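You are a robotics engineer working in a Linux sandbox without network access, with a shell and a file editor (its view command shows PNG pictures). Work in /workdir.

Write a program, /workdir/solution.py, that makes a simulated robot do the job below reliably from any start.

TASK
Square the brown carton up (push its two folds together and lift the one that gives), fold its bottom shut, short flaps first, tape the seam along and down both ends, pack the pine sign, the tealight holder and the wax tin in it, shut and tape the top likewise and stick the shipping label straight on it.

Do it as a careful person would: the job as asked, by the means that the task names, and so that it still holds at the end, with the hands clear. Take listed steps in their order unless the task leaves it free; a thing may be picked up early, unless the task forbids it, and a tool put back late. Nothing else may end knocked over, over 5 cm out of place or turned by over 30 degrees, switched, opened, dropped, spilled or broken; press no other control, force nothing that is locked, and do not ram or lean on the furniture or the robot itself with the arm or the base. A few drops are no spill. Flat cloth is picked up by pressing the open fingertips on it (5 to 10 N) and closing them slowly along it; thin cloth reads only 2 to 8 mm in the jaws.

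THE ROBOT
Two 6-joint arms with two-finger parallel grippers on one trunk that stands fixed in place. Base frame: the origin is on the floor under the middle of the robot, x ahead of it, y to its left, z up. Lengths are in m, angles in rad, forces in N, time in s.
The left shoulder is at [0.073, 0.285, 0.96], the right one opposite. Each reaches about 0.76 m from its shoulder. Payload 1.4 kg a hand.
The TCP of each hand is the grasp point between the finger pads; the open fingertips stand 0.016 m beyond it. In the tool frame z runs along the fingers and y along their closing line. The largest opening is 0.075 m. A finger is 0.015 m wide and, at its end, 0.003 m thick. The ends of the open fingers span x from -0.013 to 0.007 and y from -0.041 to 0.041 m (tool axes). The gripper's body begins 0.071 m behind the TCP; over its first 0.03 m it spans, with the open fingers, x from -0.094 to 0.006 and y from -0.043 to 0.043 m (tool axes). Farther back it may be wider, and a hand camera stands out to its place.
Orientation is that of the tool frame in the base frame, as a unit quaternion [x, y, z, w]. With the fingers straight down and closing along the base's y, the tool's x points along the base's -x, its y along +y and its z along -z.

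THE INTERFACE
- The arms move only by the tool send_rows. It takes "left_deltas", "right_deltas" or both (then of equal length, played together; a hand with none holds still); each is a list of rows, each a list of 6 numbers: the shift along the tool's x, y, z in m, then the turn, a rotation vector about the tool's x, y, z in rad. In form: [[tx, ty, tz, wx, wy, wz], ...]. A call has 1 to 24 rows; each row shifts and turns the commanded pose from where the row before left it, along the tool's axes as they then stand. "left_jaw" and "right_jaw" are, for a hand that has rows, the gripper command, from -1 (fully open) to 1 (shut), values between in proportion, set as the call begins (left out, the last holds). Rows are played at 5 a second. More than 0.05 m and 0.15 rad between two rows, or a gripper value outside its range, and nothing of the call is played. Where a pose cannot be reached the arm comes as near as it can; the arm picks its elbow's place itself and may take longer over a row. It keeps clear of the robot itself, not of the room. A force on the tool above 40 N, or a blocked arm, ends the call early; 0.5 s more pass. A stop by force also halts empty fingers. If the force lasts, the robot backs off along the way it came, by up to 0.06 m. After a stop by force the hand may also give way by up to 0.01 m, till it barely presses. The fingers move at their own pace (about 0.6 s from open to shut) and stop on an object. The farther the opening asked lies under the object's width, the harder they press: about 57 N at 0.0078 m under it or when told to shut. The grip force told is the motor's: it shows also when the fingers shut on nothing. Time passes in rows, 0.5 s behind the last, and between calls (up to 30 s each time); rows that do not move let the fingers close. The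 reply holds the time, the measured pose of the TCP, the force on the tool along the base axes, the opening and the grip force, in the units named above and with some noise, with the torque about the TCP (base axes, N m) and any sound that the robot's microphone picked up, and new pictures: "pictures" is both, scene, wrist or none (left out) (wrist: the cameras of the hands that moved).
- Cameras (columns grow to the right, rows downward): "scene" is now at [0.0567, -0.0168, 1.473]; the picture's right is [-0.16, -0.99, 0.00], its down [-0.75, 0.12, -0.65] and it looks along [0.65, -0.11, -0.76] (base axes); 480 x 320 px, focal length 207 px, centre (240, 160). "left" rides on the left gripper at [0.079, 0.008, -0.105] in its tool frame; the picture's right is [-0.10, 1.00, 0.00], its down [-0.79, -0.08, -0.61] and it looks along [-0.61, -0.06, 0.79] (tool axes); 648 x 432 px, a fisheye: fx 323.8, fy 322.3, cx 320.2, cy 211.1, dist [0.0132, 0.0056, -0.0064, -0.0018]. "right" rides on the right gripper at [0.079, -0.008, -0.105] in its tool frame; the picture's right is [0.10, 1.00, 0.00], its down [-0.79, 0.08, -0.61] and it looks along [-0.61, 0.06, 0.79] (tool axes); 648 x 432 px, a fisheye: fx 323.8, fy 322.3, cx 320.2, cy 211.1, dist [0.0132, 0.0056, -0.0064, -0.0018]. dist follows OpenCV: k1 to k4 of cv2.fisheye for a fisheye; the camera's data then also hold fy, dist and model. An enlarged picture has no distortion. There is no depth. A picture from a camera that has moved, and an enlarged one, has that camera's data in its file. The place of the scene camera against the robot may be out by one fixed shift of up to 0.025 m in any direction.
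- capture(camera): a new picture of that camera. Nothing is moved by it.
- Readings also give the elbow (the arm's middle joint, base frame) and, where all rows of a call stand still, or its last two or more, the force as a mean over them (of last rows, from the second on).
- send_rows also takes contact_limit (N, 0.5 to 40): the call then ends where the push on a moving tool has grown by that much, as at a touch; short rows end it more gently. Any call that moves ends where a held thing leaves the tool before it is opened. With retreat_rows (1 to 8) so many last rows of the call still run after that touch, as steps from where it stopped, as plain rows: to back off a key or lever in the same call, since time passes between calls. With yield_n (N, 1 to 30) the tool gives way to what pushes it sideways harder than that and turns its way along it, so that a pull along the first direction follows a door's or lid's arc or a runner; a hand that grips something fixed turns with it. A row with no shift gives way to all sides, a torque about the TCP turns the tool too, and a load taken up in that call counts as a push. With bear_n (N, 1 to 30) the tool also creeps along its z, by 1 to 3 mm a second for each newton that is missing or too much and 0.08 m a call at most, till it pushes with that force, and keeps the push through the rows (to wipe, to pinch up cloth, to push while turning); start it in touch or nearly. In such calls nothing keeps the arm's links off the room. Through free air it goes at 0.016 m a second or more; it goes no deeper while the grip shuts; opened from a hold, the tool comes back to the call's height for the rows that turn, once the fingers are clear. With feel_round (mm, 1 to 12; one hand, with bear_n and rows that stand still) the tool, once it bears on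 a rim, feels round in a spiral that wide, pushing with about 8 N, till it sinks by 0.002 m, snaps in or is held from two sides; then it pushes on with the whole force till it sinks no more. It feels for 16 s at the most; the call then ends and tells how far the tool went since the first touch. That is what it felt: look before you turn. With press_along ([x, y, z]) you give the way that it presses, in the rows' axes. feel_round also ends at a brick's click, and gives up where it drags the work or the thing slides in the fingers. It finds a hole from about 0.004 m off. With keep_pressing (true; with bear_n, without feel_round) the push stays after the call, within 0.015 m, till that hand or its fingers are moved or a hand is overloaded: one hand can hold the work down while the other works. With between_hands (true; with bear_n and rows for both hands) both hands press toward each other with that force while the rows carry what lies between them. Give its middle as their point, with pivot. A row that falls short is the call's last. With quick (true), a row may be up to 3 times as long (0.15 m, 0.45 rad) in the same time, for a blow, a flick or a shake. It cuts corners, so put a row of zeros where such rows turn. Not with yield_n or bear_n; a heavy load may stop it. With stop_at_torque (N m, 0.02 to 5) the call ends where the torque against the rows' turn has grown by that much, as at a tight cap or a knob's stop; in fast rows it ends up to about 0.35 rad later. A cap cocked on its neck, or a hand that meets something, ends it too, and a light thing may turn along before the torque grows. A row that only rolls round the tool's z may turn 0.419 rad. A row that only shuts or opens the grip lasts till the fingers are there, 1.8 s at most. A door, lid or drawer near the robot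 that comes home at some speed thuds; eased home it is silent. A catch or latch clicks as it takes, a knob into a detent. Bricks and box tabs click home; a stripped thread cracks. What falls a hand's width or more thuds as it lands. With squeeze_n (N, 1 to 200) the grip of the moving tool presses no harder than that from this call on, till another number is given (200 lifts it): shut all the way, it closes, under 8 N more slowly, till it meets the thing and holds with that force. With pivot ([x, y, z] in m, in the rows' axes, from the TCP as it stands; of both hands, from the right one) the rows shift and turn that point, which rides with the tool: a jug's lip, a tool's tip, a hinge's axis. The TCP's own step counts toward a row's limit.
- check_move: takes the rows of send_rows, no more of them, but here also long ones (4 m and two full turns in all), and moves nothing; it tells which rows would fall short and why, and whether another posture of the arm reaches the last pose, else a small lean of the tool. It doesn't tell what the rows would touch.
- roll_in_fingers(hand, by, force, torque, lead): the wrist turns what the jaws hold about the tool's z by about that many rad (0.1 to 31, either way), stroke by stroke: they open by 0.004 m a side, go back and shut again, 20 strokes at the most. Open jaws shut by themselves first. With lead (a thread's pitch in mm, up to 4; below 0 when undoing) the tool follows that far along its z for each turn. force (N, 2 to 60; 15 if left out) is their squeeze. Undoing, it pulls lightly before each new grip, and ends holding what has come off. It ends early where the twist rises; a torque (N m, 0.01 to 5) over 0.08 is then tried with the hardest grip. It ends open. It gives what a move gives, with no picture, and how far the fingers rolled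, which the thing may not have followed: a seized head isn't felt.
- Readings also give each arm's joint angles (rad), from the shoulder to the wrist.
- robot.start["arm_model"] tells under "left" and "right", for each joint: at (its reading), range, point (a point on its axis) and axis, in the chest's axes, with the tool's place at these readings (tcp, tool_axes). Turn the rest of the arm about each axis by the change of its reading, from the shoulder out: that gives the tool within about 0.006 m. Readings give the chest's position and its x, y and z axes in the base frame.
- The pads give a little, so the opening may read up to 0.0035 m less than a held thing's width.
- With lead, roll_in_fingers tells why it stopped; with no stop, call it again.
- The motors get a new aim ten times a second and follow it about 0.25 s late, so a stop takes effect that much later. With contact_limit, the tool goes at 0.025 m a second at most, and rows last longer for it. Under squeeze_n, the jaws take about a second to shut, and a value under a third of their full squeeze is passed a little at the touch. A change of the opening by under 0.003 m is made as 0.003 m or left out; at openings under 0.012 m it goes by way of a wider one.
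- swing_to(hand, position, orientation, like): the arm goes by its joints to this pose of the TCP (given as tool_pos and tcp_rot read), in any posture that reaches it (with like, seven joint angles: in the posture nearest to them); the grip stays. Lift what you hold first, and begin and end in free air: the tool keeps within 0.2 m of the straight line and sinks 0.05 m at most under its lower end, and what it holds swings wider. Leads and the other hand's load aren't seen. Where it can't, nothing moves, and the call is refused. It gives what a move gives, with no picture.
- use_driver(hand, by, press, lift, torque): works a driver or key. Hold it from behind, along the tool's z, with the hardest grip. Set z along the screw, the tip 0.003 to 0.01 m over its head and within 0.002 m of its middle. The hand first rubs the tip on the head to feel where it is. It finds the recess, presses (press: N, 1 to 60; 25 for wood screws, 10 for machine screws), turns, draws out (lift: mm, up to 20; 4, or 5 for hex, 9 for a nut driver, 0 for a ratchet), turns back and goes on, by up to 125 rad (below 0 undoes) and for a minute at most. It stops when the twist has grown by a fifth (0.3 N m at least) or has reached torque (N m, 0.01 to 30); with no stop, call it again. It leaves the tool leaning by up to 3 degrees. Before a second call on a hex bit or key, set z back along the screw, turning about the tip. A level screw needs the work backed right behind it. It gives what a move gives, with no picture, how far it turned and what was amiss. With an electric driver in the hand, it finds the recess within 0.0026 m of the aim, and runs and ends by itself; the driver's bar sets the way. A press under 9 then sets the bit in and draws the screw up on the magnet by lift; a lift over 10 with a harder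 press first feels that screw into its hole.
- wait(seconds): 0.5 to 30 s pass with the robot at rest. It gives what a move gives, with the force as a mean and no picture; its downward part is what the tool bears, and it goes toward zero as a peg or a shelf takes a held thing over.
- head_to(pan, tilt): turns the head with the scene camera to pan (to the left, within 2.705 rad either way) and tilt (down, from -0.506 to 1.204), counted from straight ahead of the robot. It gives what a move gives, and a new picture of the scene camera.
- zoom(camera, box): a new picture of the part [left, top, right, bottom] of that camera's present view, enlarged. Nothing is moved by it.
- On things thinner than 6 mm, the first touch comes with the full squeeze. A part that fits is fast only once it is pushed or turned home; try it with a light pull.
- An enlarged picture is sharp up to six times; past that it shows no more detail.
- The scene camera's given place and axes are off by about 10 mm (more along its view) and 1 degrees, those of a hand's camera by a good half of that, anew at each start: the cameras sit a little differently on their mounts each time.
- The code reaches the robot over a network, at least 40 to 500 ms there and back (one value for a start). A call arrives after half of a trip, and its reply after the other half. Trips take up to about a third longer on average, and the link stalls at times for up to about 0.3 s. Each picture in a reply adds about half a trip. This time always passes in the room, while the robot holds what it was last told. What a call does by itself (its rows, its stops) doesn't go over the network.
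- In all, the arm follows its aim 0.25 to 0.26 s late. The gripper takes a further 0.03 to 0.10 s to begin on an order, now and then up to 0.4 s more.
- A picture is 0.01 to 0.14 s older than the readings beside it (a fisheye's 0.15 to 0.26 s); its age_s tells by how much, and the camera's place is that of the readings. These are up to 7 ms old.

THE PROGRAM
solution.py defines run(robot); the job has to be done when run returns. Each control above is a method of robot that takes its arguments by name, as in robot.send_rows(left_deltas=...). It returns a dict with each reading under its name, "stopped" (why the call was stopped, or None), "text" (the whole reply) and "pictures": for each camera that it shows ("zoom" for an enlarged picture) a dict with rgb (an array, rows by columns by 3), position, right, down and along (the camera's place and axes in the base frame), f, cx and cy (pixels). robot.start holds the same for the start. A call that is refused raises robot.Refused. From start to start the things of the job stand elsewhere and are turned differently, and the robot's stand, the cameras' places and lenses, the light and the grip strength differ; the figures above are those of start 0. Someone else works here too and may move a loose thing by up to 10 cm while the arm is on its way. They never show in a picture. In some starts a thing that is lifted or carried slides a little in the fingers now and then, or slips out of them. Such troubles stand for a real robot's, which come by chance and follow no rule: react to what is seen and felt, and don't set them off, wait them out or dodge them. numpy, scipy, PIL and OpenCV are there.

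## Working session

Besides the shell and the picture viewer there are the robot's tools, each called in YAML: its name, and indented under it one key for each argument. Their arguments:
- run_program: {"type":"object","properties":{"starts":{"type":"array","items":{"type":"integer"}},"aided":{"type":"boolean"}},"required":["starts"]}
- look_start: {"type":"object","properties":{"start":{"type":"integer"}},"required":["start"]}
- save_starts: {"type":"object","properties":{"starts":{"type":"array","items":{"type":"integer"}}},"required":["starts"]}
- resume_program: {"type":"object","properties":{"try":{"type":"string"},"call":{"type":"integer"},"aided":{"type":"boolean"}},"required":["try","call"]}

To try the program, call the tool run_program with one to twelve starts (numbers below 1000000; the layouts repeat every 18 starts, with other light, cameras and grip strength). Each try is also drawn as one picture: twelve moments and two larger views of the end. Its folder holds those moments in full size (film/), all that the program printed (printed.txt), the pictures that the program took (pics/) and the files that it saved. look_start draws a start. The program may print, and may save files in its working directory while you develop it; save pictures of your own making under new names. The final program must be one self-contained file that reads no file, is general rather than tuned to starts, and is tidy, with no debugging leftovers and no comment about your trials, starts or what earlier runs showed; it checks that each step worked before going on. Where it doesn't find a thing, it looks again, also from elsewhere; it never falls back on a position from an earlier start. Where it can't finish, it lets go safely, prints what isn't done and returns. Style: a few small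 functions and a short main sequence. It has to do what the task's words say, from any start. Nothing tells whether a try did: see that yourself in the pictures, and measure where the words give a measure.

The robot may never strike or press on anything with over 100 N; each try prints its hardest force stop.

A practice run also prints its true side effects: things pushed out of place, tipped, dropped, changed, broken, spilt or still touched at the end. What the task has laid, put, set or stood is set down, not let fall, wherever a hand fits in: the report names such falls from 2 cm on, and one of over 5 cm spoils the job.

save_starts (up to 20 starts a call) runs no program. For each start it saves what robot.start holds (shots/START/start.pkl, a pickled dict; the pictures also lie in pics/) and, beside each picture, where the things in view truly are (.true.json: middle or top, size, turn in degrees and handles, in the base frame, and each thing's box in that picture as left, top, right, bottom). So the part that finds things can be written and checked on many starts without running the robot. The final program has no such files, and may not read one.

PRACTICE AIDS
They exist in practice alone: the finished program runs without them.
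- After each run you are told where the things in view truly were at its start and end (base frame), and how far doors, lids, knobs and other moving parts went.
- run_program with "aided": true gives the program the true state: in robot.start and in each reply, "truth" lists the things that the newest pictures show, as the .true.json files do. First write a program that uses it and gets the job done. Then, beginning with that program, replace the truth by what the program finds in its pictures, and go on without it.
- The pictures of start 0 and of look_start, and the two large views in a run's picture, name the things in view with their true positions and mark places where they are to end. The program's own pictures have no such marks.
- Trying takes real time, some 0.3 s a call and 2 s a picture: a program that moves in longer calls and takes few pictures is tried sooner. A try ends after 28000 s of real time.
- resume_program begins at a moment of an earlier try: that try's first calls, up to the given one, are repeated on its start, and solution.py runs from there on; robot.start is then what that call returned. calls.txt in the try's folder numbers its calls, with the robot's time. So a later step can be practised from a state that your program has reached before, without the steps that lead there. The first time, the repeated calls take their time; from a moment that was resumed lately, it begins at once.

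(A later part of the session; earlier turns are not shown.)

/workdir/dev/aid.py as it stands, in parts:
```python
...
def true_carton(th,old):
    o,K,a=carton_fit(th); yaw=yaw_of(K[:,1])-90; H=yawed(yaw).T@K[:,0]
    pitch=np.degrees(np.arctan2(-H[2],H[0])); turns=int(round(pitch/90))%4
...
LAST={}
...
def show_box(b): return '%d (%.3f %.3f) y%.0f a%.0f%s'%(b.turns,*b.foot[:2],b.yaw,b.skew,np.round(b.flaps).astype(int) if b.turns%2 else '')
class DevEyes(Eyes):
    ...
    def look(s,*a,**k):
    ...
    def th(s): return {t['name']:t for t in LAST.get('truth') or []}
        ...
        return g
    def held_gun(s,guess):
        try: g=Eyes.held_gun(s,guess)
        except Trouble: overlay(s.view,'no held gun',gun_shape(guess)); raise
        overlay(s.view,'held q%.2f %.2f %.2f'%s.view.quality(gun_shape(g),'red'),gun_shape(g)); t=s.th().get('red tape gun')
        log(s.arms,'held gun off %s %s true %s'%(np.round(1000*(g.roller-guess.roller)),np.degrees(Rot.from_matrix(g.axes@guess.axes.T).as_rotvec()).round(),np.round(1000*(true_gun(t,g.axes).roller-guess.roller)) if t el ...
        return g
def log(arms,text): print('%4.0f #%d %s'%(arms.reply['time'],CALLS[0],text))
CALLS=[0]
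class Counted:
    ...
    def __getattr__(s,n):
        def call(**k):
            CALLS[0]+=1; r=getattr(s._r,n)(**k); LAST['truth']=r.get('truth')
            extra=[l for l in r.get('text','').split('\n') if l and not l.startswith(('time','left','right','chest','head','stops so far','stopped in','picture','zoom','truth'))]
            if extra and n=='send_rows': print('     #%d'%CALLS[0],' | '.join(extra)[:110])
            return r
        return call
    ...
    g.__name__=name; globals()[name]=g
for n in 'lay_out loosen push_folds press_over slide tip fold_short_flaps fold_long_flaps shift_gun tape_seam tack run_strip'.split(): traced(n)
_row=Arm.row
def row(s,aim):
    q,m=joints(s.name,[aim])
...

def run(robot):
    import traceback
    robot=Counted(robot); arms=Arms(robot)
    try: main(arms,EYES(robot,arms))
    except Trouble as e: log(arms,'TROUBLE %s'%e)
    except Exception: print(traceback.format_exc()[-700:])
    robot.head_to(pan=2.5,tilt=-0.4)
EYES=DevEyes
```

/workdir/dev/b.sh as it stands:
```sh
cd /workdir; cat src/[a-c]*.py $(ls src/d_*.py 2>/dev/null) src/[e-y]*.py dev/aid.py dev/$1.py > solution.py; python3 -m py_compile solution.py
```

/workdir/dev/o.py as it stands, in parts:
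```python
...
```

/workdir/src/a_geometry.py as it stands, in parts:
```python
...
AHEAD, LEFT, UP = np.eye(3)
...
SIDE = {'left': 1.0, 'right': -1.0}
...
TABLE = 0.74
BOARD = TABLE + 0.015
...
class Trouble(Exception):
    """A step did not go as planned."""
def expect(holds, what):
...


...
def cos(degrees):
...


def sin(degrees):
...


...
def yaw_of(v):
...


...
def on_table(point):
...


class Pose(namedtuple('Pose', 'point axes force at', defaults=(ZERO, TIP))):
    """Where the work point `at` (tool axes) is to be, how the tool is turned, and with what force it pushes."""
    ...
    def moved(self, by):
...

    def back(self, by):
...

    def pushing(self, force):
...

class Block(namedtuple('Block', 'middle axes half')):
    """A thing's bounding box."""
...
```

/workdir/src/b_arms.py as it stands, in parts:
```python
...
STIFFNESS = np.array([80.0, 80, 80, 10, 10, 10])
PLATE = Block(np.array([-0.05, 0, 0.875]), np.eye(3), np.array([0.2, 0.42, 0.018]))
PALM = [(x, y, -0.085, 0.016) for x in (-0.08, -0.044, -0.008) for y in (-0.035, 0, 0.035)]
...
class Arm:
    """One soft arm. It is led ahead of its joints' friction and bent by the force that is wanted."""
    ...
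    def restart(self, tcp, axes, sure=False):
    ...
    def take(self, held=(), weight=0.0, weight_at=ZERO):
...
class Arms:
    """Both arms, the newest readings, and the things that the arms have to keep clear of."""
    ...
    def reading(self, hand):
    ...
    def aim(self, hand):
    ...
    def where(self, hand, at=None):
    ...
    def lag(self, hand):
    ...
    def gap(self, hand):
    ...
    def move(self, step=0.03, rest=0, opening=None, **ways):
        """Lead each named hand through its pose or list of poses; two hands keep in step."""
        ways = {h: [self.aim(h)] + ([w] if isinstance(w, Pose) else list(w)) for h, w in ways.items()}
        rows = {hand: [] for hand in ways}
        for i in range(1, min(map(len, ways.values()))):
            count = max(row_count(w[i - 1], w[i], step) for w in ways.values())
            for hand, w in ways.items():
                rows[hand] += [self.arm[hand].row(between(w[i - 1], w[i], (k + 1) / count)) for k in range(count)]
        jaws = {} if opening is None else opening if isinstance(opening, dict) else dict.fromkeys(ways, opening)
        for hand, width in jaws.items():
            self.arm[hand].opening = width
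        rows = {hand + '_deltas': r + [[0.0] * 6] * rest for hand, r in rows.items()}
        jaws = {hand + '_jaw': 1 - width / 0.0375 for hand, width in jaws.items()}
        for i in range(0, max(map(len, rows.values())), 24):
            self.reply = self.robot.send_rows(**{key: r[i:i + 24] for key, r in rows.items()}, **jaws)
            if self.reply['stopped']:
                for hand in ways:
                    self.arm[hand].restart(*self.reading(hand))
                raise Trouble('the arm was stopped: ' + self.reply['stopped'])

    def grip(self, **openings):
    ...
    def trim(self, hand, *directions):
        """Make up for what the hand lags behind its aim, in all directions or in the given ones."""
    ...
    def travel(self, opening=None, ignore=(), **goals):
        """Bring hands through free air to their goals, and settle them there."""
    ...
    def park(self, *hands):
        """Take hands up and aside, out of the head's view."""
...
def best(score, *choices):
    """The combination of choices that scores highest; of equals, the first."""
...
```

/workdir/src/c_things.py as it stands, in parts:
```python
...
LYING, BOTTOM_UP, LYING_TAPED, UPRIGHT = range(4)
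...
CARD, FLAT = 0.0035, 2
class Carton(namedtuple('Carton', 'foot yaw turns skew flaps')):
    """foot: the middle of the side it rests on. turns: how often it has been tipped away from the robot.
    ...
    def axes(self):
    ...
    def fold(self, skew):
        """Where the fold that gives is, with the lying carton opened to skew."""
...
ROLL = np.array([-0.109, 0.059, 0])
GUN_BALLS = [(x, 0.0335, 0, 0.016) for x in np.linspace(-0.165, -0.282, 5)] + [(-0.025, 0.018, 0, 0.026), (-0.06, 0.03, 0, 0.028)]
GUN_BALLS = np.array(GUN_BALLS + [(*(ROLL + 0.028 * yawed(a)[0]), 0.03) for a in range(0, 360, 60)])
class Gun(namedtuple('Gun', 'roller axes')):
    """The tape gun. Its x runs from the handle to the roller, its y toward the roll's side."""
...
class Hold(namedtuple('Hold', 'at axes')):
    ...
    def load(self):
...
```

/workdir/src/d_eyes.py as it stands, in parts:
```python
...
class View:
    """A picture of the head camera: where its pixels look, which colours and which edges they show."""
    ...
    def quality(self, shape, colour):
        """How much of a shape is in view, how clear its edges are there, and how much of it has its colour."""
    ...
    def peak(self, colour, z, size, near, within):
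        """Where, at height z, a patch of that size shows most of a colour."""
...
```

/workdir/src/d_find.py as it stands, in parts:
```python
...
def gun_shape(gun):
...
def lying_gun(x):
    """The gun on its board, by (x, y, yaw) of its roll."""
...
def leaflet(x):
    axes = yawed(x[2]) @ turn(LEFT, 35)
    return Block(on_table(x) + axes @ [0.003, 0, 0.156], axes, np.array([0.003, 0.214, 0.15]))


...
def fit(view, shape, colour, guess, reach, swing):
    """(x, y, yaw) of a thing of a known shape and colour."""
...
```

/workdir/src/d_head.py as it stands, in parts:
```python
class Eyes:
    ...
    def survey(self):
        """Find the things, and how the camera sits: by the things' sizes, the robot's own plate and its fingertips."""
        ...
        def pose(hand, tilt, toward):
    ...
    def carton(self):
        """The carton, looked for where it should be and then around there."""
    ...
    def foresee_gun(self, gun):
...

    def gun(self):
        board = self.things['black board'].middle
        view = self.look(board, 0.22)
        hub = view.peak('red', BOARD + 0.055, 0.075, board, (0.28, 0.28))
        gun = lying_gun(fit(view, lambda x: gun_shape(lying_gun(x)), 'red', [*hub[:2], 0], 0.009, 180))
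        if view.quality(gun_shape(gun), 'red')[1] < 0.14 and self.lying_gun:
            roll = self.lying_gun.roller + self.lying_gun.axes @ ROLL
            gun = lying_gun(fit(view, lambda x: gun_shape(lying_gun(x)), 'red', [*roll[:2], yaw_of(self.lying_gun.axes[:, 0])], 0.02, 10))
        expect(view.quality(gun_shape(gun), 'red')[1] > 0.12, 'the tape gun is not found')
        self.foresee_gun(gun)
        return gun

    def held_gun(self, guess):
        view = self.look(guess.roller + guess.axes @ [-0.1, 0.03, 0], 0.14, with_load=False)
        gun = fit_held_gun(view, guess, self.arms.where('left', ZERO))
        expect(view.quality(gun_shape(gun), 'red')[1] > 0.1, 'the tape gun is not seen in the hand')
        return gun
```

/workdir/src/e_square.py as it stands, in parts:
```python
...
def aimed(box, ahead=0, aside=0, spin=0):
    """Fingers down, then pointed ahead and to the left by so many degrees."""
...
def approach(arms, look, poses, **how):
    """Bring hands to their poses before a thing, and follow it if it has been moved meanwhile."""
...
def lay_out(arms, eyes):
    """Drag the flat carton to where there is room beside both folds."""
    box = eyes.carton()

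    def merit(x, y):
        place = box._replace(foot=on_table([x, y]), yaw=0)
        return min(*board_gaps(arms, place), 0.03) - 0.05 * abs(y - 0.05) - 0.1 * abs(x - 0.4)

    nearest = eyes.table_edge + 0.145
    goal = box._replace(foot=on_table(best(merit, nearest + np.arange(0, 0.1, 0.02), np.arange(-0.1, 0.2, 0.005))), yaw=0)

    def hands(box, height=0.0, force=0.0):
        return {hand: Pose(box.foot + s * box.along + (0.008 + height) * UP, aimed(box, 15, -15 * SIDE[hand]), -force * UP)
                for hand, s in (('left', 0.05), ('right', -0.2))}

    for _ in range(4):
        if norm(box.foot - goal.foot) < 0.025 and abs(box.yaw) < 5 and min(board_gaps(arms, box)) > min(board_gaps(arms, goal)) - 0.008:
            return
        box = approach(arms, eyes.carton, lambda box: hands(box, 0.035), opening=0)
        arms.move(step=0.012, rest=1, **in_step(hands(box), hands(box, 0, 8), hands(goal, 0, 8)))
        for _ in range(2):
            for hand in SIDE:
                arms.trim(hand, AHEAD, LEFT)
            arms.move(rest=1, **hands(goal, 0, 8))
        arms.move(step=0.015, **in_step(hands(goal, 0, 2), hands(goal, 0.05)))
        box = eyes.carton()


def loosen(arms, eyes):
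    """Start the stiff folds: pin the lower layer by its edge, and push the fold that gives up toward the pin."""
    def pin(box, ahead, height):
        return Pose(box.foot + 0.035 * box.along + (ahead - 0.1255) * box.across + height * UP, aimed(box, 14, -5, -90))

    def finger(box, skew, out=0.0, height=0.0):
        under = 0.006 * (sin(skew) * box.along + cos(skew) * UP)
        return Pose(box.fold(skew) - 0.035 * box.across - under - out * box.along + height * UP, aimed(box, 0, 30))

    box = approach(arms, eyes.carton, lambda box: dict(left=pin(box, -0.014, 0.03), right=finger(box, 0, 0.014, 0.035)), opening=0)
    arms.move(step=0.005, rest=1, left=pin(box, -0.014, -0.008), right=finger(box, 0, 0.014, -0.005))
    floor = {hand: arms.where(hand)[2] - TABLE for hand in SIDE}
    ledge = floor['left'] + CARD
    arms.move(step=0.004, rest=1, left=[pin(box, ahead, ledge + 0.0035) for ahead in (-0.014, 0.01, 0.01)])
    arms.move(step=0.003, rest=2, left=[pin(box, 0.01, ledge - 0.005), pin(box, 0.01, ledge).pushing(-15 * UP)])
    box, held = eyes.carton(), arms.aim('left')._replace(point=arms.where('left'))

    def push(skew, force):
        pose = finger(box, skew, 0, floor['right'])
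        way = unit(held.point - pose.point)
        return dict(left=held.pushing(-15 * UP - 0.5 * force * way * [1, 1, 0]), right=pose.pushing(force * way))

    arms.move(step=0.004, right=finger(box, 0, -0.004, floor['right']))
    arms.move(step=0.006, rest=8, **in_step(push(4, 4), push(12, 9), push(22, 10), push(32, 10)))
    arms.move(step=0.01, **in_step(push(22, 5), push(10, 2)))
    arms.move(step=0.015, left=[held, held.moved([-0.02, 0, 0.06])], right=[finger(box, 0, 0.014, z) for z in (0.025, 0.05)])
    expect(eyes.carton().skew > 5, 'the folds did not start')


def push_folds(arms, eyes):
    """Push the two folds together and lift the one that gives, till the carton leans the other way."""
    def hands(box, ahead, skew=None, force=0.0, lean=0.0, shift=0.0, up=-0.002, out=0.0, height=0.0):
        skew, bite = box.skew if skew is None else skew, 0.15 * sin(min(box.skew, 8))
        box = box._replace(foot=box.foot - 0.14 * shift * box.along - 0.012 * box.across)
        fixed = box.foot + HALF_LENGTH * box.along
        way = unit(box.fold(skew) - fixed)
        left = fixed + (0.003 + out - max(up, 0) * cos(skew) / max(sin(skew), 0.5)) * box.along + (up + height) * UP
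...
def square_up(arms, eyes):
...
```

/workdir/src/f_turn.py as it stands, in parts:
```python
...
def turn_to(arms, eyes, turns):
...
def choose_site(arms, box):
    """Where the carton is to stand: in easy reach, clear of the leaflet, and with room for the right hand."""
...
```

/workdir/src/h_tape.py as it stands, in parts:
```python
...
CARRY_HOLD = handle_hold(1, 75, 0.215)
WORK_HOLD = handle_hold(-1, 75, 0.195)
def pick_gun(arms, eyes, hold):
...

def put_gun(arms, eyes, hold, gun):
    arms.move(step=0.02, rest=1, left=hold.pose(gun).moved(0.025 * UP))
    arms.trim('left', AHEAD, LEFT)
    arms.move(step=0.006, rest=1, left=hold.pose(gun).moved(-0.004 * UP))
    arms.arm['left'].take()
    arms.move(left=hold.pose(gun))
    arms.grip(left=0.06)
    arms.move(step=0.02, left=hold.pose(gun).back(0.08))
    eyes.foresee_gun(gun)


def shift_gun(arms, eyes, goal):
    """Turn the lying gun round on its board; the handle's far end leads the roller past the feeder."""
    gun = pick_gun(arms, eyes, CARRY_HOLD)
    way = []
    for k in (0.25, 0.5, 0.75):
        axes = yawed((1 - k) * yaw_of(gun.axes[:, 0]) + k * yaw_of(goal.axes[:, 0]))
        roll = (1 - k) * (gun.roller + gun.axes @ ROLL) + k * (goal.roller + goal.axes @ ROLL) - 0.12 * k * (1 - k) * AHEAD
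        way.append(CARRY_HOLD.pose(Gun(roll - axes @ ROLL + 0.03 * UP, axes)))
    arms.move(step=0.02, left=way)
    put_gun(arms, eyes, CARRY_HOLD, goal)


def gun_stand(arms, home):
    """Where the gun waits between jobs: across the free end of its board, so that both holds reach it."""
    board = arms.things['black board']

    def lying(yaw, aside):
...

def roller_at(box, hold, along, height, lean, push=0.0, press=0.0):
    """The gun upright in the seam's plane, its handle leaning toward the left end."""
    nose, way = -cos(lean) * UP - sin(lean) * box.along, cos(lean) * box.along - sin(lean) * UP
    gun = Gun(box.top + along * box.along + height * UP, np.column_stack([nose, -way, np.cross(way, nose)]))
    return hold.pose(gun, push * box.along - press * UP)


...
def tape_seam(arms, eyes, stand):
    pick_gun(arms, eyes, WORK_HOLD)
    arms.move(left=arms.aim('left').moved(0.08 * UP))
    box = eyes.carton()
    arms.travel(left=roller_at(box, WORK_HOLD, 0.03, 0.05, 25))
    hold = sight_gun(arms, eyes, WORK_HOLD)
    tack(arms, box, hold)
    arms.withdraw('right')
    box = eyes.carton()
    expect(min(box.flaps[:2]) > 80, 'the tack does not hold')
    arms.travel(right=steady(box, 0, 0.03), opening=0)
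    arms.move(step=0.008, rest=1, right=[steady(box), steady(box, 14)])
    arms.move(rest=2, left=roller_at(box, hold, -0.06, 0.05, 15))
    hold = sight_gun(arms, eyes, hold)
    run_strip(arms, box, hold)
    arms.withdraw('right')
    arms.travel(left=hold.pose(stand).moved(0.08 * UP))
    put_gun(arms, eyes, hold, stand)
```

```bash
cd /workdir && grep -ln "pin" dev/*.py | tr '\n' ' '; grep -n "def ease" -A32 dev/lib3.py dev/lib2.py dev/lib1.py 2>/dev/null | cut -c1-230 | head -60
```

```text
dev/e30.py dev/e6.py dev/lay.py dev/lib2.py dev/lib3.py dev/t1.py dev/vis.py dev/vt.py dev/lib2.py:16:def ease(g,see):
dev/lib2.py-17-    c,Y,a=see.lying('start'); f,s=Y[:,0],Y[:,1]
dev/lib2.py-18-    RL=Y@rot([1,0,0],-5)@rot([0,1,0],-14)@rot(UP,-90)@DOWN; RR=Y@rot([1,0,0],30)@DOWN
dev/lib2.py-19-    E=c+0.035*s-0.1255*f; C=c-0.255*s-0.035*f
dev/lib2.py-20-    L=lambda d,z=0: tip(E+d*f+z*UP,RL)
dev/lib2.py-21-    Q=lambda d,z=0: tip(C-d*s+z*UP,RR)
dev/lib2.py-22-    g.swing('left',*L(-0.015,0.08)); g.swing('right',*Q(0.012,0.1))
dev/lib2.py-23-    g.go(left=L(-0.012,0.02),right=Q(0.012,0.02),jaw=1,rest=2)
dev/lib2.py-24-    g.go(left=L(-0.012,-0.005),right=Q(0.012,-0.005),step=0.004,rest=1); g.show('left'); g.show('right')
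dev/lib2.py-25-    E[2]=g.end('left')[2]; C[2]=g.end('right')[2]
dev/lib2.py-26-    g.go(left=[L(-0.012,0.007),L(0.008,0.007),L(0.008,0.007)],step=0.004,rest=1); g.show('left')
dev/lib2.py-27-    g.go(left=[L(0.008,-0.002),(*L(0.008,0.0035),-15*UP)],step=0.003,rest=2); g.show('left')
dev/lib2.py-28-    c,_,_=see.lying('pinned'); E=g.end('left'); c=c-0.035*f
dev/lib2.py-29-    def pair(a,P,N=15):
dev/lib2.py-30-        q=fold_at(c,Y,a,0.15,0.006); u=unit(E-q)
dev/lib2.py-31-        return dict(left=(*L(0),-N*UP-0.5*P*(u-u[2]*UP)),right=(*tip(q,RR),P*u))
dev/lib2.py-32-    g.go(right=Q(-0.004,-0.002),step=0.004)
dev/lib2.py-33-    for a,P in ((4,4),(12,9),(22,10),(32,10)):
dev/lib2.py-34-        g.go(**pair(a,P),step=0.006,rest=2); see.lying(a); g.show('left'); g.show('right')
dev/lib2.py-35-    g.r.wait(seconds=5); see.lying('held')
dev/lib2.py-36-    for a,P in ((22,5),(10,2)): g.go(**pair(a,P),step=0.008)
dev/lib2.py-37-    g.go(left=[L(0),L(-0.02,0.06)],right=[Q(0.012,0.02),Q(0.012,0.04)],step=0.015,rest=1); see.lying('let go')
dev/lib2.py-38-def square(g,see,shift):
dev/lib2.py-39-    c,Y,a=see.lying(); f,s=Y[:,0],Y[:,1]
dev/lib2.py-40-    RR=Y@rot([1,0,0],30)@DOWN
dev/lib2.py-41-    L=lambda c,lean,d=0.003,z=0: tip(c+(0.105+d)*s+z*UP,Y@rot([1,0,0],-lean)@DOWN)
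dev/lib2.py-42-    Q=lambda c,a,r=0.15,o=0.006: tip(fold_at(c,Y,a,r,o),RR)
dev/lib2.py-43-    C=c-0.255*s
dev/lib2.py-44-    g.go(left=[L(c,0,0.015,0.06),L(c,0,0.015,0.02)],right=[tip(C-0.012*s+0.04*UP,RR),tip(C-0.012*s+0.02*UP,RR)],step=0.015,rest=1)
dev/lib2.py-45-    g.go(left=[L(c,0,0.015,-0.004),L(c,0,-0.002,-0.004)],right=[tip(C-0.012*s+0.006*UP,RR),Q(c,a,0.145)],step=0.004,rest=1); see.lying('touch')
dev/lib2.py-46-    for a,F,k,lean in ((15,10,0,0),(30,10,0.15,0),(50,6,0.45,3),(70,4,0.8,20),(90,2,1,38)):
dev/lib2.py-47-        c1=c-k*shift*s
dev/lib2.py-48-        g.go(left=(*L(c1,lean,z=-0.004),-F*s),right=(*Q(c1,a,0.15 if a<60 else 0.14),F*s),step=0.008,rest=2); a1=see.lying(a)[2]; g.show('left'); g.show('right')
```

```bash
cd /workdir && python3 - <<'EOF'
s=open('src/b_arms.py').read()
s=s.replace('''            if self.reply['stopped']:
                for hand in ways:
                    self.arm[hand].restart(*self.reading(hand))
                raise Trouble('the arm was stopped: ' + self.reply['stopped'])
''','''            if self.reply['stopped'] or 'out of reach' in self.reply['text']:
                for hand in ways:
                    self.arm[hand].restart(*self.reading(hand))
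                raise Trouble('the arm was stopped: ' + (self.reply['stopped'] or 'out of reach'))
''')
s=s.replace("PLATE = Block(np.array([-0.05, 0, 0.875]), np.eye(3), np.array([0.2, 0.42, 0.018]))","PLATE = Block(np.array([-0.04, 0, 0.875]), np.eye(3), np.array([0.2, 0.42, 0.022]))")
open('src/b_arms.py','w').write(s)
s=open('src/h_tape.py').read()
i=s.index("def put_gun"); j=s.index("def roller_at")
s=s[:i]+'''def put_gun(arms, eyes, hold, gun):
    arms.travel(left=hold.pose(gun).moved(0.03 * UP))
    arms.move(step=0.006, rest=1, left=hold.pose(gun).moved(-0.004 * UP))
    arms.arm['left'].take()
    arms.move(left=hold.pose(gun))
    arms.grip(left=0.06)
    arms.move(step=0.02, left=hold.pose(gun).back(0.08))
    eyes.foresee_gun(gun)


def gun_stand(arms):
    """Where the gun waits between jobs: across the free end of its board, so that both holds reach it."""
    board, feeder = arms.things['black board'], arms.things['feeder']

    def lying(yaw, ahead, aside):
        return lying_gun([*(board.middle + board.axes @ [ahead, aside, 0])[:2], yaw])

    def room(*place):
        gun = lying(*place)
        poses = [hold.pose(gun).back(by) for hold in (CARRY_HOLD, WORK_HOLD) for by in (0, 0.08)]
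        body = gun.roller + GUN_BALLS[:, :3] @ gun.axes.T
        return min(0.022, arms.room(['gun', 'black board'], 0.06, left=poses), (feeder.gap(body) - GUN_BALLS[:, 3]).min() - 0.004)

    return lying(*best(room, (-80, -90, -70, -100), (-0.085, -0.065, -0.045), (0.04, 0.01, -0.02)))


'''+s[j:]
s=s.replace("""    arms.travel(left=hold.pose(stand).moved(0.08 * UP))
""","")
open('src/h_tape.py','w').write(s)
s=open('src/d_head.py').read()
i=s.index("    def gun(self)"); j=s.index("    def held_gun")
s=s[:i]+'''    def gun(self):
        """The lying gun, looked for where it should be and by its red hub."""
        def shape(x):
            return gun_shape(lying_gun(x))

        board = self.things['black board'].middle
        view = self.look(board, 0.22)
        found = [fit(view, shape, 'red', [*view.peak('red', BOARD + 0.055, 0.075, board, (0.28, 0.28))[:2], 0], 0.009, 180)]
        if self.lying_gun:
            roll = self.lying_gun.roller + self.lying_gun.axes @ ROLL
            found.append(fit(view, shape, 'red', [*roll[:2], yaw_of(self.lying_gun.axes[:, 0])], 0.012, 5))
        x = max(found, key=lambda x: np.prod(view.quality(shape(x), 'red')))
        expect(view.quality(shape(x), 'red')[1] > 0.14, 'the tape gun is not found')
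        self.foresee_gun(lying_gun(x))
        return self.lying_gun

'''+s[j:]
open('src/d_head.py','w').write(s)
s=open('dev/aid.py').read()
s=s.replace("""            if extra and n=='send_rows': print('     #%d'%CALLS[0],' | '.join(extra)[:110])
""","""            extra+=[l.replace('out of reach, approached as far as the arm can:','') for l in r.get('text','').split('\\n') if 'out of reach' in l]
            if extra and n=='send_rows': print('     #%d'%CALLS[0],' | '.join(extra)[:150])
""")
s=s.replace("shift_gun tape_seam","pick_gun put_gun tape_seam")
s=s.replace("_row=Arm.row\n",'''TRACE=set(); SHOW='wrist'
_move=Arms.move
def move(s,*a,**k):
    import sys; fr=sys._getframe(1); name=fr.f_code.co_name
    _move(s,*a,**k)
    if name in TRACE:
        hands=[h for h in SIDE if h in k]; text=' '.join('%s%s'%(h[0].upper(),np.round(1000*s.lag(h)).astype(int)) for h in hands); th={}
        for h in (hands if SHOW=='wrist' else ['zoom'] if SHOW=='zoom' else []):
            if h=='zoom': v=EYE[0].look(np.mean([s.aim(h).point for h in hands],0),0.16); im=v.picture['rgb'].copy()
            else: r=s.robot.capture(camera=h); im=cv2.resize(r['pictures'][h]['rgb'][80:293,160:480],(480,320),interpolation=cv2.INTER_CUBIC)
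            th.update({t['name']:t for t in LAST['truth'] or []})
            cv2.putText(im,'%d %s %s'%(CALLS[0],name,h),(4,14),0,0.5,(255,255,0),1); cv2.imwrite('o_%04d.jpg'%CALLS[0],im[...,::-1])
        if sum('wall' in n or 'flap' in n for n in th)>=2:
            t,off=true_carton(th,EYE[0].box); text+=' T '+show_box(t)+(' OFF %.0f %.0f %.3f'%off if max(abs(off[0]),abs(off[1]),500*abs(off[2]))>2.5 else '')
        log(s,' .%s %s'%(name[:5],text))
Arms.move=move; EYE=[]
_row=Arm.row
''')
s=s.replace("try: main(arms,EYES(robot,arms))","EYE.append(EYES(robot,arms))\n    try: main(arms,EYE[0])")
open('dev/aid.py','w').write(s)
EOF
cat > dev/m1.py <<'EOF'
TRACE={'loosen'}
def main(arms,eyes):
    arms.park(); eyes.survey(); eyes.site=choose_site(arms,eyes.box); home=eyes.gun(); stand=gun_stand(arms)
    print('site',eyes.site[:2],'stand',stand.roller[:2],round(yaw_of(stand.axes[:,0])),'edge %.3f'%eyes.table_edge)
    pick_gun(arms,eyes,CARRY_HOLD); put_gun(arms,eyes,CARRY_HOLD,stand); arms.park('left'); eyes.gun()
    square_up(arms,eyes)
    turn_to(arms,eyes,BOTTOM_UP)
EOF
sh dev/b.sh m1 && echo ok
```

```text
ok
```

run_program:
  starts: [1,14]
  aided: true

```text
start 1: the program ran to its end; ended at 97 s after 68 calls; force stops 0; side effects: none; picture: runs/069_start1/film.png
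truly, at the start (base frame, m): pine sign middle [0.591, -0.479, 0.764], turned -143.0 degrees; brown carton inside top [0.385, 0.045, 0.818], turned -90.0 degrees; tealight holder middle [0.481, -0.409, 0.775], turned -149.0 degrees; wax tin middle [0.562, -0.354, 0.769], turned -145.0 degrees; shipping label middle [0.505, 0.407, 0.83], turned -90.0 degrees; brown carton left bottom flap middle [0.345, 0.075, 0.748], turned to 0.0 degrees (shut 90.0, open 0.0); brown carton front bottom flap middle [0.341, 0.045, 0.742], turned to 0.0 degrees (shut 90.0, open 0.0); brown carton left wall middle [0.43, 0.075, 0.748], turned to 2.0 degrees (shut 90.0, open 0.0); red tape gun middle [0.434, 0.267, 0.784], turned 0.0 degrees; brown carton left top flap middle [0.515, 0.075, 0.748], turned to 0.0 degrees (shut 90.0, open 0.0); brown carton back bottom flap middle [0.341, -0.105, 0.751], turned to 0.0 degrees (shut 90.0, open 0.0); brown carton front top flap middle [0.519, 0.045, 0.742], turned to 0.0 degrees (shut 90.0, open 0.0); brown carton back wall middle [0.43, -0.105, 0.751], turned to 178.0 degrees (shut 90.0, open 0.0); brown carton right bottom flap middle [0.345, -0.135, 0.744], turned to -0.0 degrees (shut 90.0, open 0.0); black work board middle [0.44, 0.335, 0.747], turned -90.0 degrees; brown carton right wall middle [0.43, -0.135, 0.744], turned to 2.0 degrees (shut 90.0, open 0.0)
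truly, at the end (base frame, m): brown carton middle [0.388, 0.051, 0.742], turned -90.0 degrees; pine sign middle [0.591, -0.479, 0.764], turned -143.0 degrees; brown carton inside top [0.343, 0.051, 0.818], turned -90.0 degrees; tealight holder middle [0.481, -0.409, 0.775], turned -149.0 degrees; wax tin middle [0.562, -0.354, 0.769], turned -145.0 degrees; shipping label middle [0.505, 0.407, 0.83], turned -90.0 degrees; brown carton left bottom flap middle [0.303, 0.082, 0.748], turned to 0.4 degrees (shut 90.0, open 0.0); brown carton front bottom flap middle [0.299, 0.052, 0.742], turned to 0.0 degrees (shut 90.0, open 0.0); brown carton right wall middle [0.386, -0.129, 0.744], turned to 2.0 degrees (shut 90.0, open 0.0); brown carton right bottom flap middle [0.302, -0.128, 0.744], turned to 0.2 degrees (shut 90.0, open 0.0); brown carton back wall middle [0.387, -0.099, 0.751], turned to 178.0 degrees (shut 90.0, open 0.0); brown carton back bottom flap middle [0.298, -0.098, 0.751], turned to 0.0 degrees (shut 90.0, open 0.0); brown carton left wall middle [0.388, 0.081, 0.748], turned to 2.0 degrees (shut 90.0, open 0.0); brown carton back top flap middle [0.476, -0.099, 0.751], turned to 0.1 degrees (shut 90.0, open 0.0); red tape gun middle [0.34, 0.343, 0.784], turned -80.0 degrees; brown carton left top flap middle [0.473, 0.081, 0.748], turned to 0.0 degrees (shut 90.0, open 0.0)
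truly, parts that move: brown carton left bottom flap turns from 90 (shut) to 0 (open) degrees: 0 at the start, 0 to 0.6 on the way, 0.4 at the end; brown carton front bottom flap turns from 90 (shut) to 0 (open) degrees: 0 at the start, -0.2 to 0.1 on the way, 0 at the end; brown carton left wall turns from 90 (shut) to 0 (open) degrees: 2 at the start, 2 to 2 on the way, 2 at the end; brown carton left top flap turns from 90 (shut) to 0 (open) degrees: 0 at the start, 0 to 0 on the way, 0 at the end; brown carton back bottom flap turns from 90 (shut) to 0 (open) degrees: 0 at the start, 0 to 0 on the way, 0 at the end; brown carton front top flap turns from 90 (shut) to 0 (open) degrees: 0 at the start, 0 to 0 on the way, 0 at the end; brown carton back wall turns from 90 (shut) to 0 (open) degrees: 178 at the start, 178 to 178 on the way, 178 at the end; brown carton right bottom flap turns from 90 (shut) to 0 (open) degrees: -0 at the start, -0 to 0.2 on the way, 0.2 at the end
   6 #8 BOX 0 (0.425 0.032) y1 a-2 ?
  18 #13 tips [3. 5.]
  26 #19 BOX 0 (0.429 0.044) y-0 a2 ?
site [0.388 0.03 ] stand [0.315 0.197] -80 edge 0.246
  26 #20 > pick_gun
  38 #26 > put_gun
  57 #35 > lay_out
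  69 #44 BOX 0 (0.387 0.050) y2 a3
  69 #44 > loosen
  76 #50  .loose L[  0   2 -12] R[ 4 -1 -9] T 0 (0.389 0.052) y2 a2
  80 #52  .loose L[-3  3 -4] T 0 (0.393 0.052) y1 a2
  82 #54  .loose L[-2  5 -4] T 0 (0.393 0.051) y1 a2
  82 #55 BOX 0 (0.393 0.051) y0 a1
  84 #57  .loose R[-1 12 -3] T 0 (0.393 0.051) y1 a2
  90 #60  .loose L[  1   0 -10] R[ 5 10 16] T 0 (0.392 0.055) y0 a2 OFF -3 -8 0.033
  92 #63  .loose L[ 3  1 -4] R[9 1 2] T 0 (0.391 0.050) y-1 a2 OFF -0 -3 0.009
  94 #66  .loose L[ 15 -14  20] R[ 3 -2  3] T 0 (0.388 0.051) y-0 a2
  94 #67 BOX 0 (0.387 0.050) y-0 a1
  94 #67 TROUBLE the folds did not start

start 14: the program ran to its end; ended at 143 s after 92 calls; force stops 0; side effects: none; picture: runs/069_start14/film.png
truly, at the start (base frame, m): pine sign middle [0.267, -0.421, 0.764], turned 57.0 degrees; brown carton inside top [0.285, -0.005, 0.818], turned -90.0 degrees; tealight holder middle [0.394, -0.45, 0.775], turned 51.0 degrees; wax tin middle [0.337, -0.53, 0.769], turned 55.0 degrees; shipping label middle [0.405, 0.357, 0.83], turned -90.0 degrees; brown carton left bottom flap middle [0.245, 0.025, 0.748], turned to 0.0 degrees (shut 90.0, open 0.0); brown carton left wall middle [0.33, 0.025, 0.748], turned to 2.0 degrees (shut 90.0, open 0.0); brown carton front bottom flap middle [0.241, -0.005, 0.742], turned to 0.0 degrees (shut 90.0, open 0.0); brown carton left top flap middle [0.415, 0.025, 0.748], turned to 0.0 degrees (shut 90.0, open 0.0); brown carton front top flap middle [0.419, -0.005, 0.742], turned to 0.0 degrees (shut 90.0, open 0.0); brown carton right bottom flap middle [0.245, -0.185, 0.744], turned to -0.0 degrees (shut 90.0, open 0.0); brown carton back bottom flap middle [0.241, -0.155,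 0.751], turned to 0.0 degrees (shut 90.0, open 0.0); red tape gun middle [0.333, 0.217, 0.784], turned 0.0 degrees; brown carton back wall middle [0.33, -0.155, 0.751], turned to 178.0 degrees (shut 90.0, open 0.0); red work board middle [0.324, -0.462, 0.747], turned 55.0 degrees; brown carton back top flap middle [0.419, -0.155, 0.751], turned to 0.0 degrees (shut 90.0, open 0.0)
truly, at the end (base frame, m): brown carton middle [0.379, 0.006, 0.742], turned -91.0 degrees; pine sign middle [0.267, -0.421, 0.764], turned 57.0 degrees; brown carton inside top [0.335, 0.006, 0.819], turned -91.0 degrees; tealight holder middle [0.394, -0.45, 0.775], turned 51.0 degrees; shipping label middle [0.405, 0.357, 0.83], turned -90.0 degrees; brown carton left bottom flap middle [0.295, 0.037, 0.748], turned to 0.4 degrees (shut 90.0, open 0.0); brown carton front bottom flap middle [0.29, 0.007, 0.742], turned to -0.0 degrees (shut 90.0, open 0.0); brown carton right wall middle [0.377, -0.174, 0.744], turned to 2.0 degrees (shut 90.0, open 0.0); brown carton right bottom flap middle [0.292, -0.173, 0.745], turned to 0.2 degrees (shut 90.0, open 0.0); brown carton back wall middle [0.377, -0.144, 0.751], turned to 178.0 degrees (shut 90.0, open 0.0); brown carton back bottom flap middle [0.289, -0.143, 0.751], turned to 0.0 degrees (shut 90.0, open 0.0); brown carton left wall middle [0.379, 0.036, 0.748], turned to 2.0 degrees (shut 90.0, open 0.0); brown carton back top flap middle [0.466, -0.145, 0.752], turned to -1.0 degrees (shut 90.0, open 0.0); red work board middle [0.324, -0.462, 0.747], turned 55.0 degrees; red tape gun middle [0.28, 0.294, 0.784], turned -78.0 degrees; brown carton left top flap middle [0.464, 0.035, 0.748], turned to 0.0 degrees (shut 90.0, open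 0.0)
truly, parts that move: brown carton left bottom flap turns from 90 (shut) to 0 (open) degrees: 0 at the start, 0 to 3.1 on the way, 0.4 at the end; brown carton left wall turns from 90 (shut) to 0 (open) degrees: 2 at the start, 2 to 2 on the way, 2 at the end; brown carton front bottom flap turns from 90 (shut) to 0 (open) degrees: 0 at the start, -2.8 to 0.3 on the way, -0 at the end; brown carton left top flap turns from 90 (shut) to 0 (open) degrees: 0 at the start, 0 to 0 on the way, 0 at the end; brown carton front top flap turns from 90 (shut) to 0 (open) degrees: 0 at the start, -1.9 to 0.2 on the way, -1.9 at the end; brown carton right bottom flap turns from 90 (shut) to 0 (open) degrees: -0 at the start, -0 to 0.2 on the way, 0.2 at the end; brown carton back bottom flap turns from 90 (shut) to 0 (open) degrees: 0 at the start, 0 to 0 on the way, 0 at the end; brown carton back wall turns from 90 (shut) to 0 (open) degrees: 178 at the start, 178 to 178 on the way, 178 at the end
   6 #8 BOX 0 (0.328 -0.002) y0 a1 ?
  21 #13 tips [-5. -4.]
  30 #19 BOX 0 (0.330 -0.008) y-0 a2 ?
site [ 0.35 -0.01] stand [0.257 0.145] -80 edge 0.194
  30 #20 > pick_gun
  44 #26 > put_gun
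  64 #35 > lay_out
  79 #44 BOX 0 (0.380 0.003) y0 a3
 110 #68 > loosen
 118 #74  .loose L[ -1   0 -10] R[ 1 -1 -4] T 0 (0.383 0.005) y0 a2
 122 #76  .loose L[ 0  4 -6] T 0 (0.383 0.005) y0 a2
 125 #78  .loose L[ 3  3 -4] T 0 (0.383 0.005) y0 a2
 127 #81  .loose R[-2  8 -4] T 0 (0.383 0.005) y0 a2
 133 #84  .loose L[ 1 -1 -9] R[ 6  9 17] T 0 (0.381 0.007) y-1 a2 OFF 0 -8 0.028
 136 #87  .loose L[6 0 0] R[ 7 -2  0] T 0 (0.379 0.005) y-1 a2
 139 #90  .loose L[ 15 -16  23] R[0 0 5] T 0 (0.379 0.006) y-1 a2
 139 #91 TROUBLE the folds did not start
```

```bash
cd /workdir && python3 dev/o.py 1 49 63 4 0.75
```

```text
/workdir/runs/069_start1 10
```

View /workdir/pics/a.png

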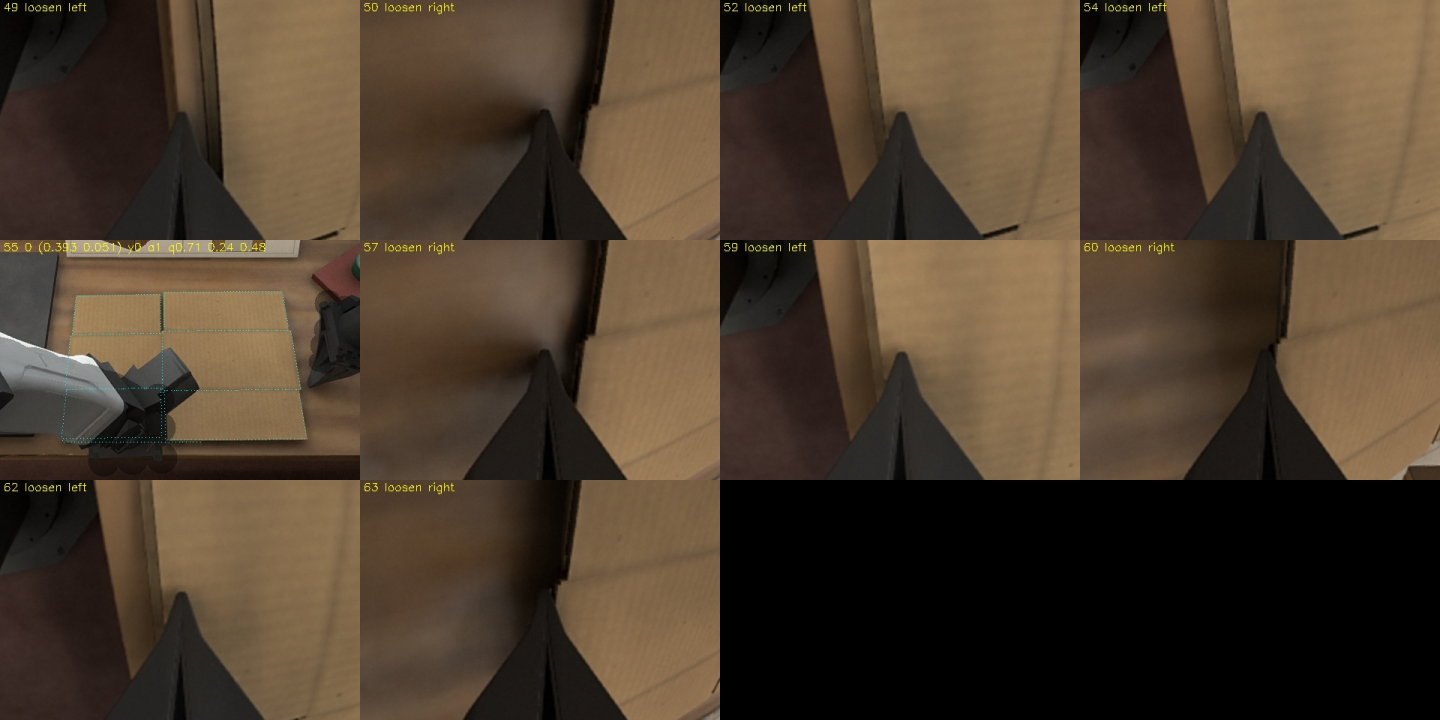

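```bash
cd /workdir && python3 - <<'EOF'
s=open('src/e_square.py').read()
i=s.index("def loosen"); j=s.index("    def push(skew, force)")
s=s[:i]+'''def pin(box, ahead, height):
    """The left fingertips at the carton's near edge, where the lower layer stands out a little."""
    return Pose(box.foot + 0.01 * box.along + (ahead - 0.1255) * box.across + height * UP, aimed(box, 14, -5, -90))


def pin_lower_layer(arms, eyes, box):
    floor, height = arms.where('left')[2] - TABLE, 0.0062
    for _ in range(4):
        arms.move(step=0.01, left=[pin(box, ahead, floor + 0.012) for ahead in (-0.012, -0.04)])
        for ahead in (-0.026, -0.012, 0.01):
            arms.move(step=0.004, left=pin(box, ahead, floor + height))
            arms.trim('left', UP)
        arms.move(step=0.003, rest=2, left=[pin(box, 0.01, floor - 0.002), pin(box, 0.01, floor + CARD).pushing(-15 * UP)])
        rests_at, box = arms.where('left')[2] - TABLE - floor, eyes.carton()
        if 0.001 < rests_at < 0.0055:
            return box
        height += 0.0015 if rests_at < 0.003 else -0.0015
        arms.move(step=0.01, left=pin(box, 0, floor + 0.02))
    raise Trouble('the lower layer is not pinned')


def loosen(arms, eyes):
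    """Start the stiff folds: hold the lower layer down, and push the fold that gives up toward that finger."""
    def finger(box, skew, out=0.0, height=0.0):
        under = 0.006 * (sin(skew) * box.along + cos(skew) * UP)
        return Pose(box.fold(skew) - 0.035 * box.across - under - out * box.along + height * UP, aimed(box, 0, 30))

    box = approach(arms, eyes.carton, lambda box: dict(left=pin(box, -0.013, 0.03), right=finger(box, 0, 0.016, 0.035)), opening=0)
    arms.move(step=0.005, rest=1, left=pin(box, -0.013, -0.008), right=finger(box, 0, 0.016, -0.005))
    floor = arms.where('right')[2] - TABLE
    box = pin_lower_layer(arms, eyes, box)
    held = arms.aim('left')._replace(point=arms.where('left'))

'''+s[j:]
s=s.replace("floor['right']","floor").replace("eyes.table_edge + 0.145","eyes.table_edge + 0.153")
open('src/e_square.py','w').write(s)
s=open('src/d_find.py').read()
s=s.replace('''    return Block(on_table(x) + axes @ [0.003, 0, 0.156], axes, np.array([0.003, 0.214, 0.15]))''','''    return Block(on_table(x) + axes @ [0.1, 0, 0.156], axes, np.array([0.1, 0.214, 0.15]))''')
open('src/d_find.py','w').write(s)
s=open('dev/aid.py').read()
s=s.replace("def run(robot):",'''def save(name):
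    e=EYE[0]; a=e.arms
    st=dict(e={k:(tuple(v) if isinstance(v,tuple) else v) for k,v in e.__dict__.items() if k in('mount','box','site','table_edge','lying_gun','may_have_turns')},whole=e.whole.picture,
        things={k:tuple(t) for k,t in a.things.items()},arm={h:{k:(tuple(v) if k=='aim' else v) for k,v in a.arm[h].__dict__.items()} for h in SIDE},calls=CALLS[0],
        more={k:tuple(v) for k,v in MORE.items()})
    pickle.dump(st,open('s_%s.pkl'%name,'wb')); log(a,'saved '+name)
MORE={}
def restore(path):
    st=pickle.load(open(path,'rb')); e=EYE[0]; a=e.arms; e.__dict__.update(st['e']); e.box=Carton(*e.box); e.lying_gun=Gun(*e.lying_gun); e.whole=View(st['whole'],e.mount)
    a.things.update({k:Block(*t) for k,t in st['things'].items()}); CALLS[0]=st['calls']; MORE.update({k:Gun(*v) for k,v in st['more'].items()})
    for h in SIDE: a.arm[h].__dict__.update(st['arm'][h]); a.arm[h].aim=Pose(*a.arm[h].aim)
def run(robot):''')
open('dev/aid.py','w').write(s)
EOF
cat > dev/m1.py <<'EOF'
TRACE={'pin_lower_layer','push_folds','press_over'}; SHOW='zoom'
def main(arms,eyes):
    arms.park(); eyes.survey(); eyes.site=choose_site(arms,eyes.box); MORE['home']=eyes.gun(); MORE['stand']=stand=gun_stand(arms)
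    print('site',eyes.site[:2],'stand',stand.roller[:2],round(yaw_of(stand.axes[:,0])),'edge %.3f'%eyes.table_edge)
    pick_gun(arms,eyes,CARRY_HOLD); put_gun(arms,eyes,CARRY_HOLD,stand); arms.park('left'); eyes.gun(); save('a')
    square_up(arms,eyes); save('b')
    turn_to(arms,eyes,BOTTOM_UP); save('c')
EOF
sh dev/b.sh m1 && echo ok
```

```text
ok
```

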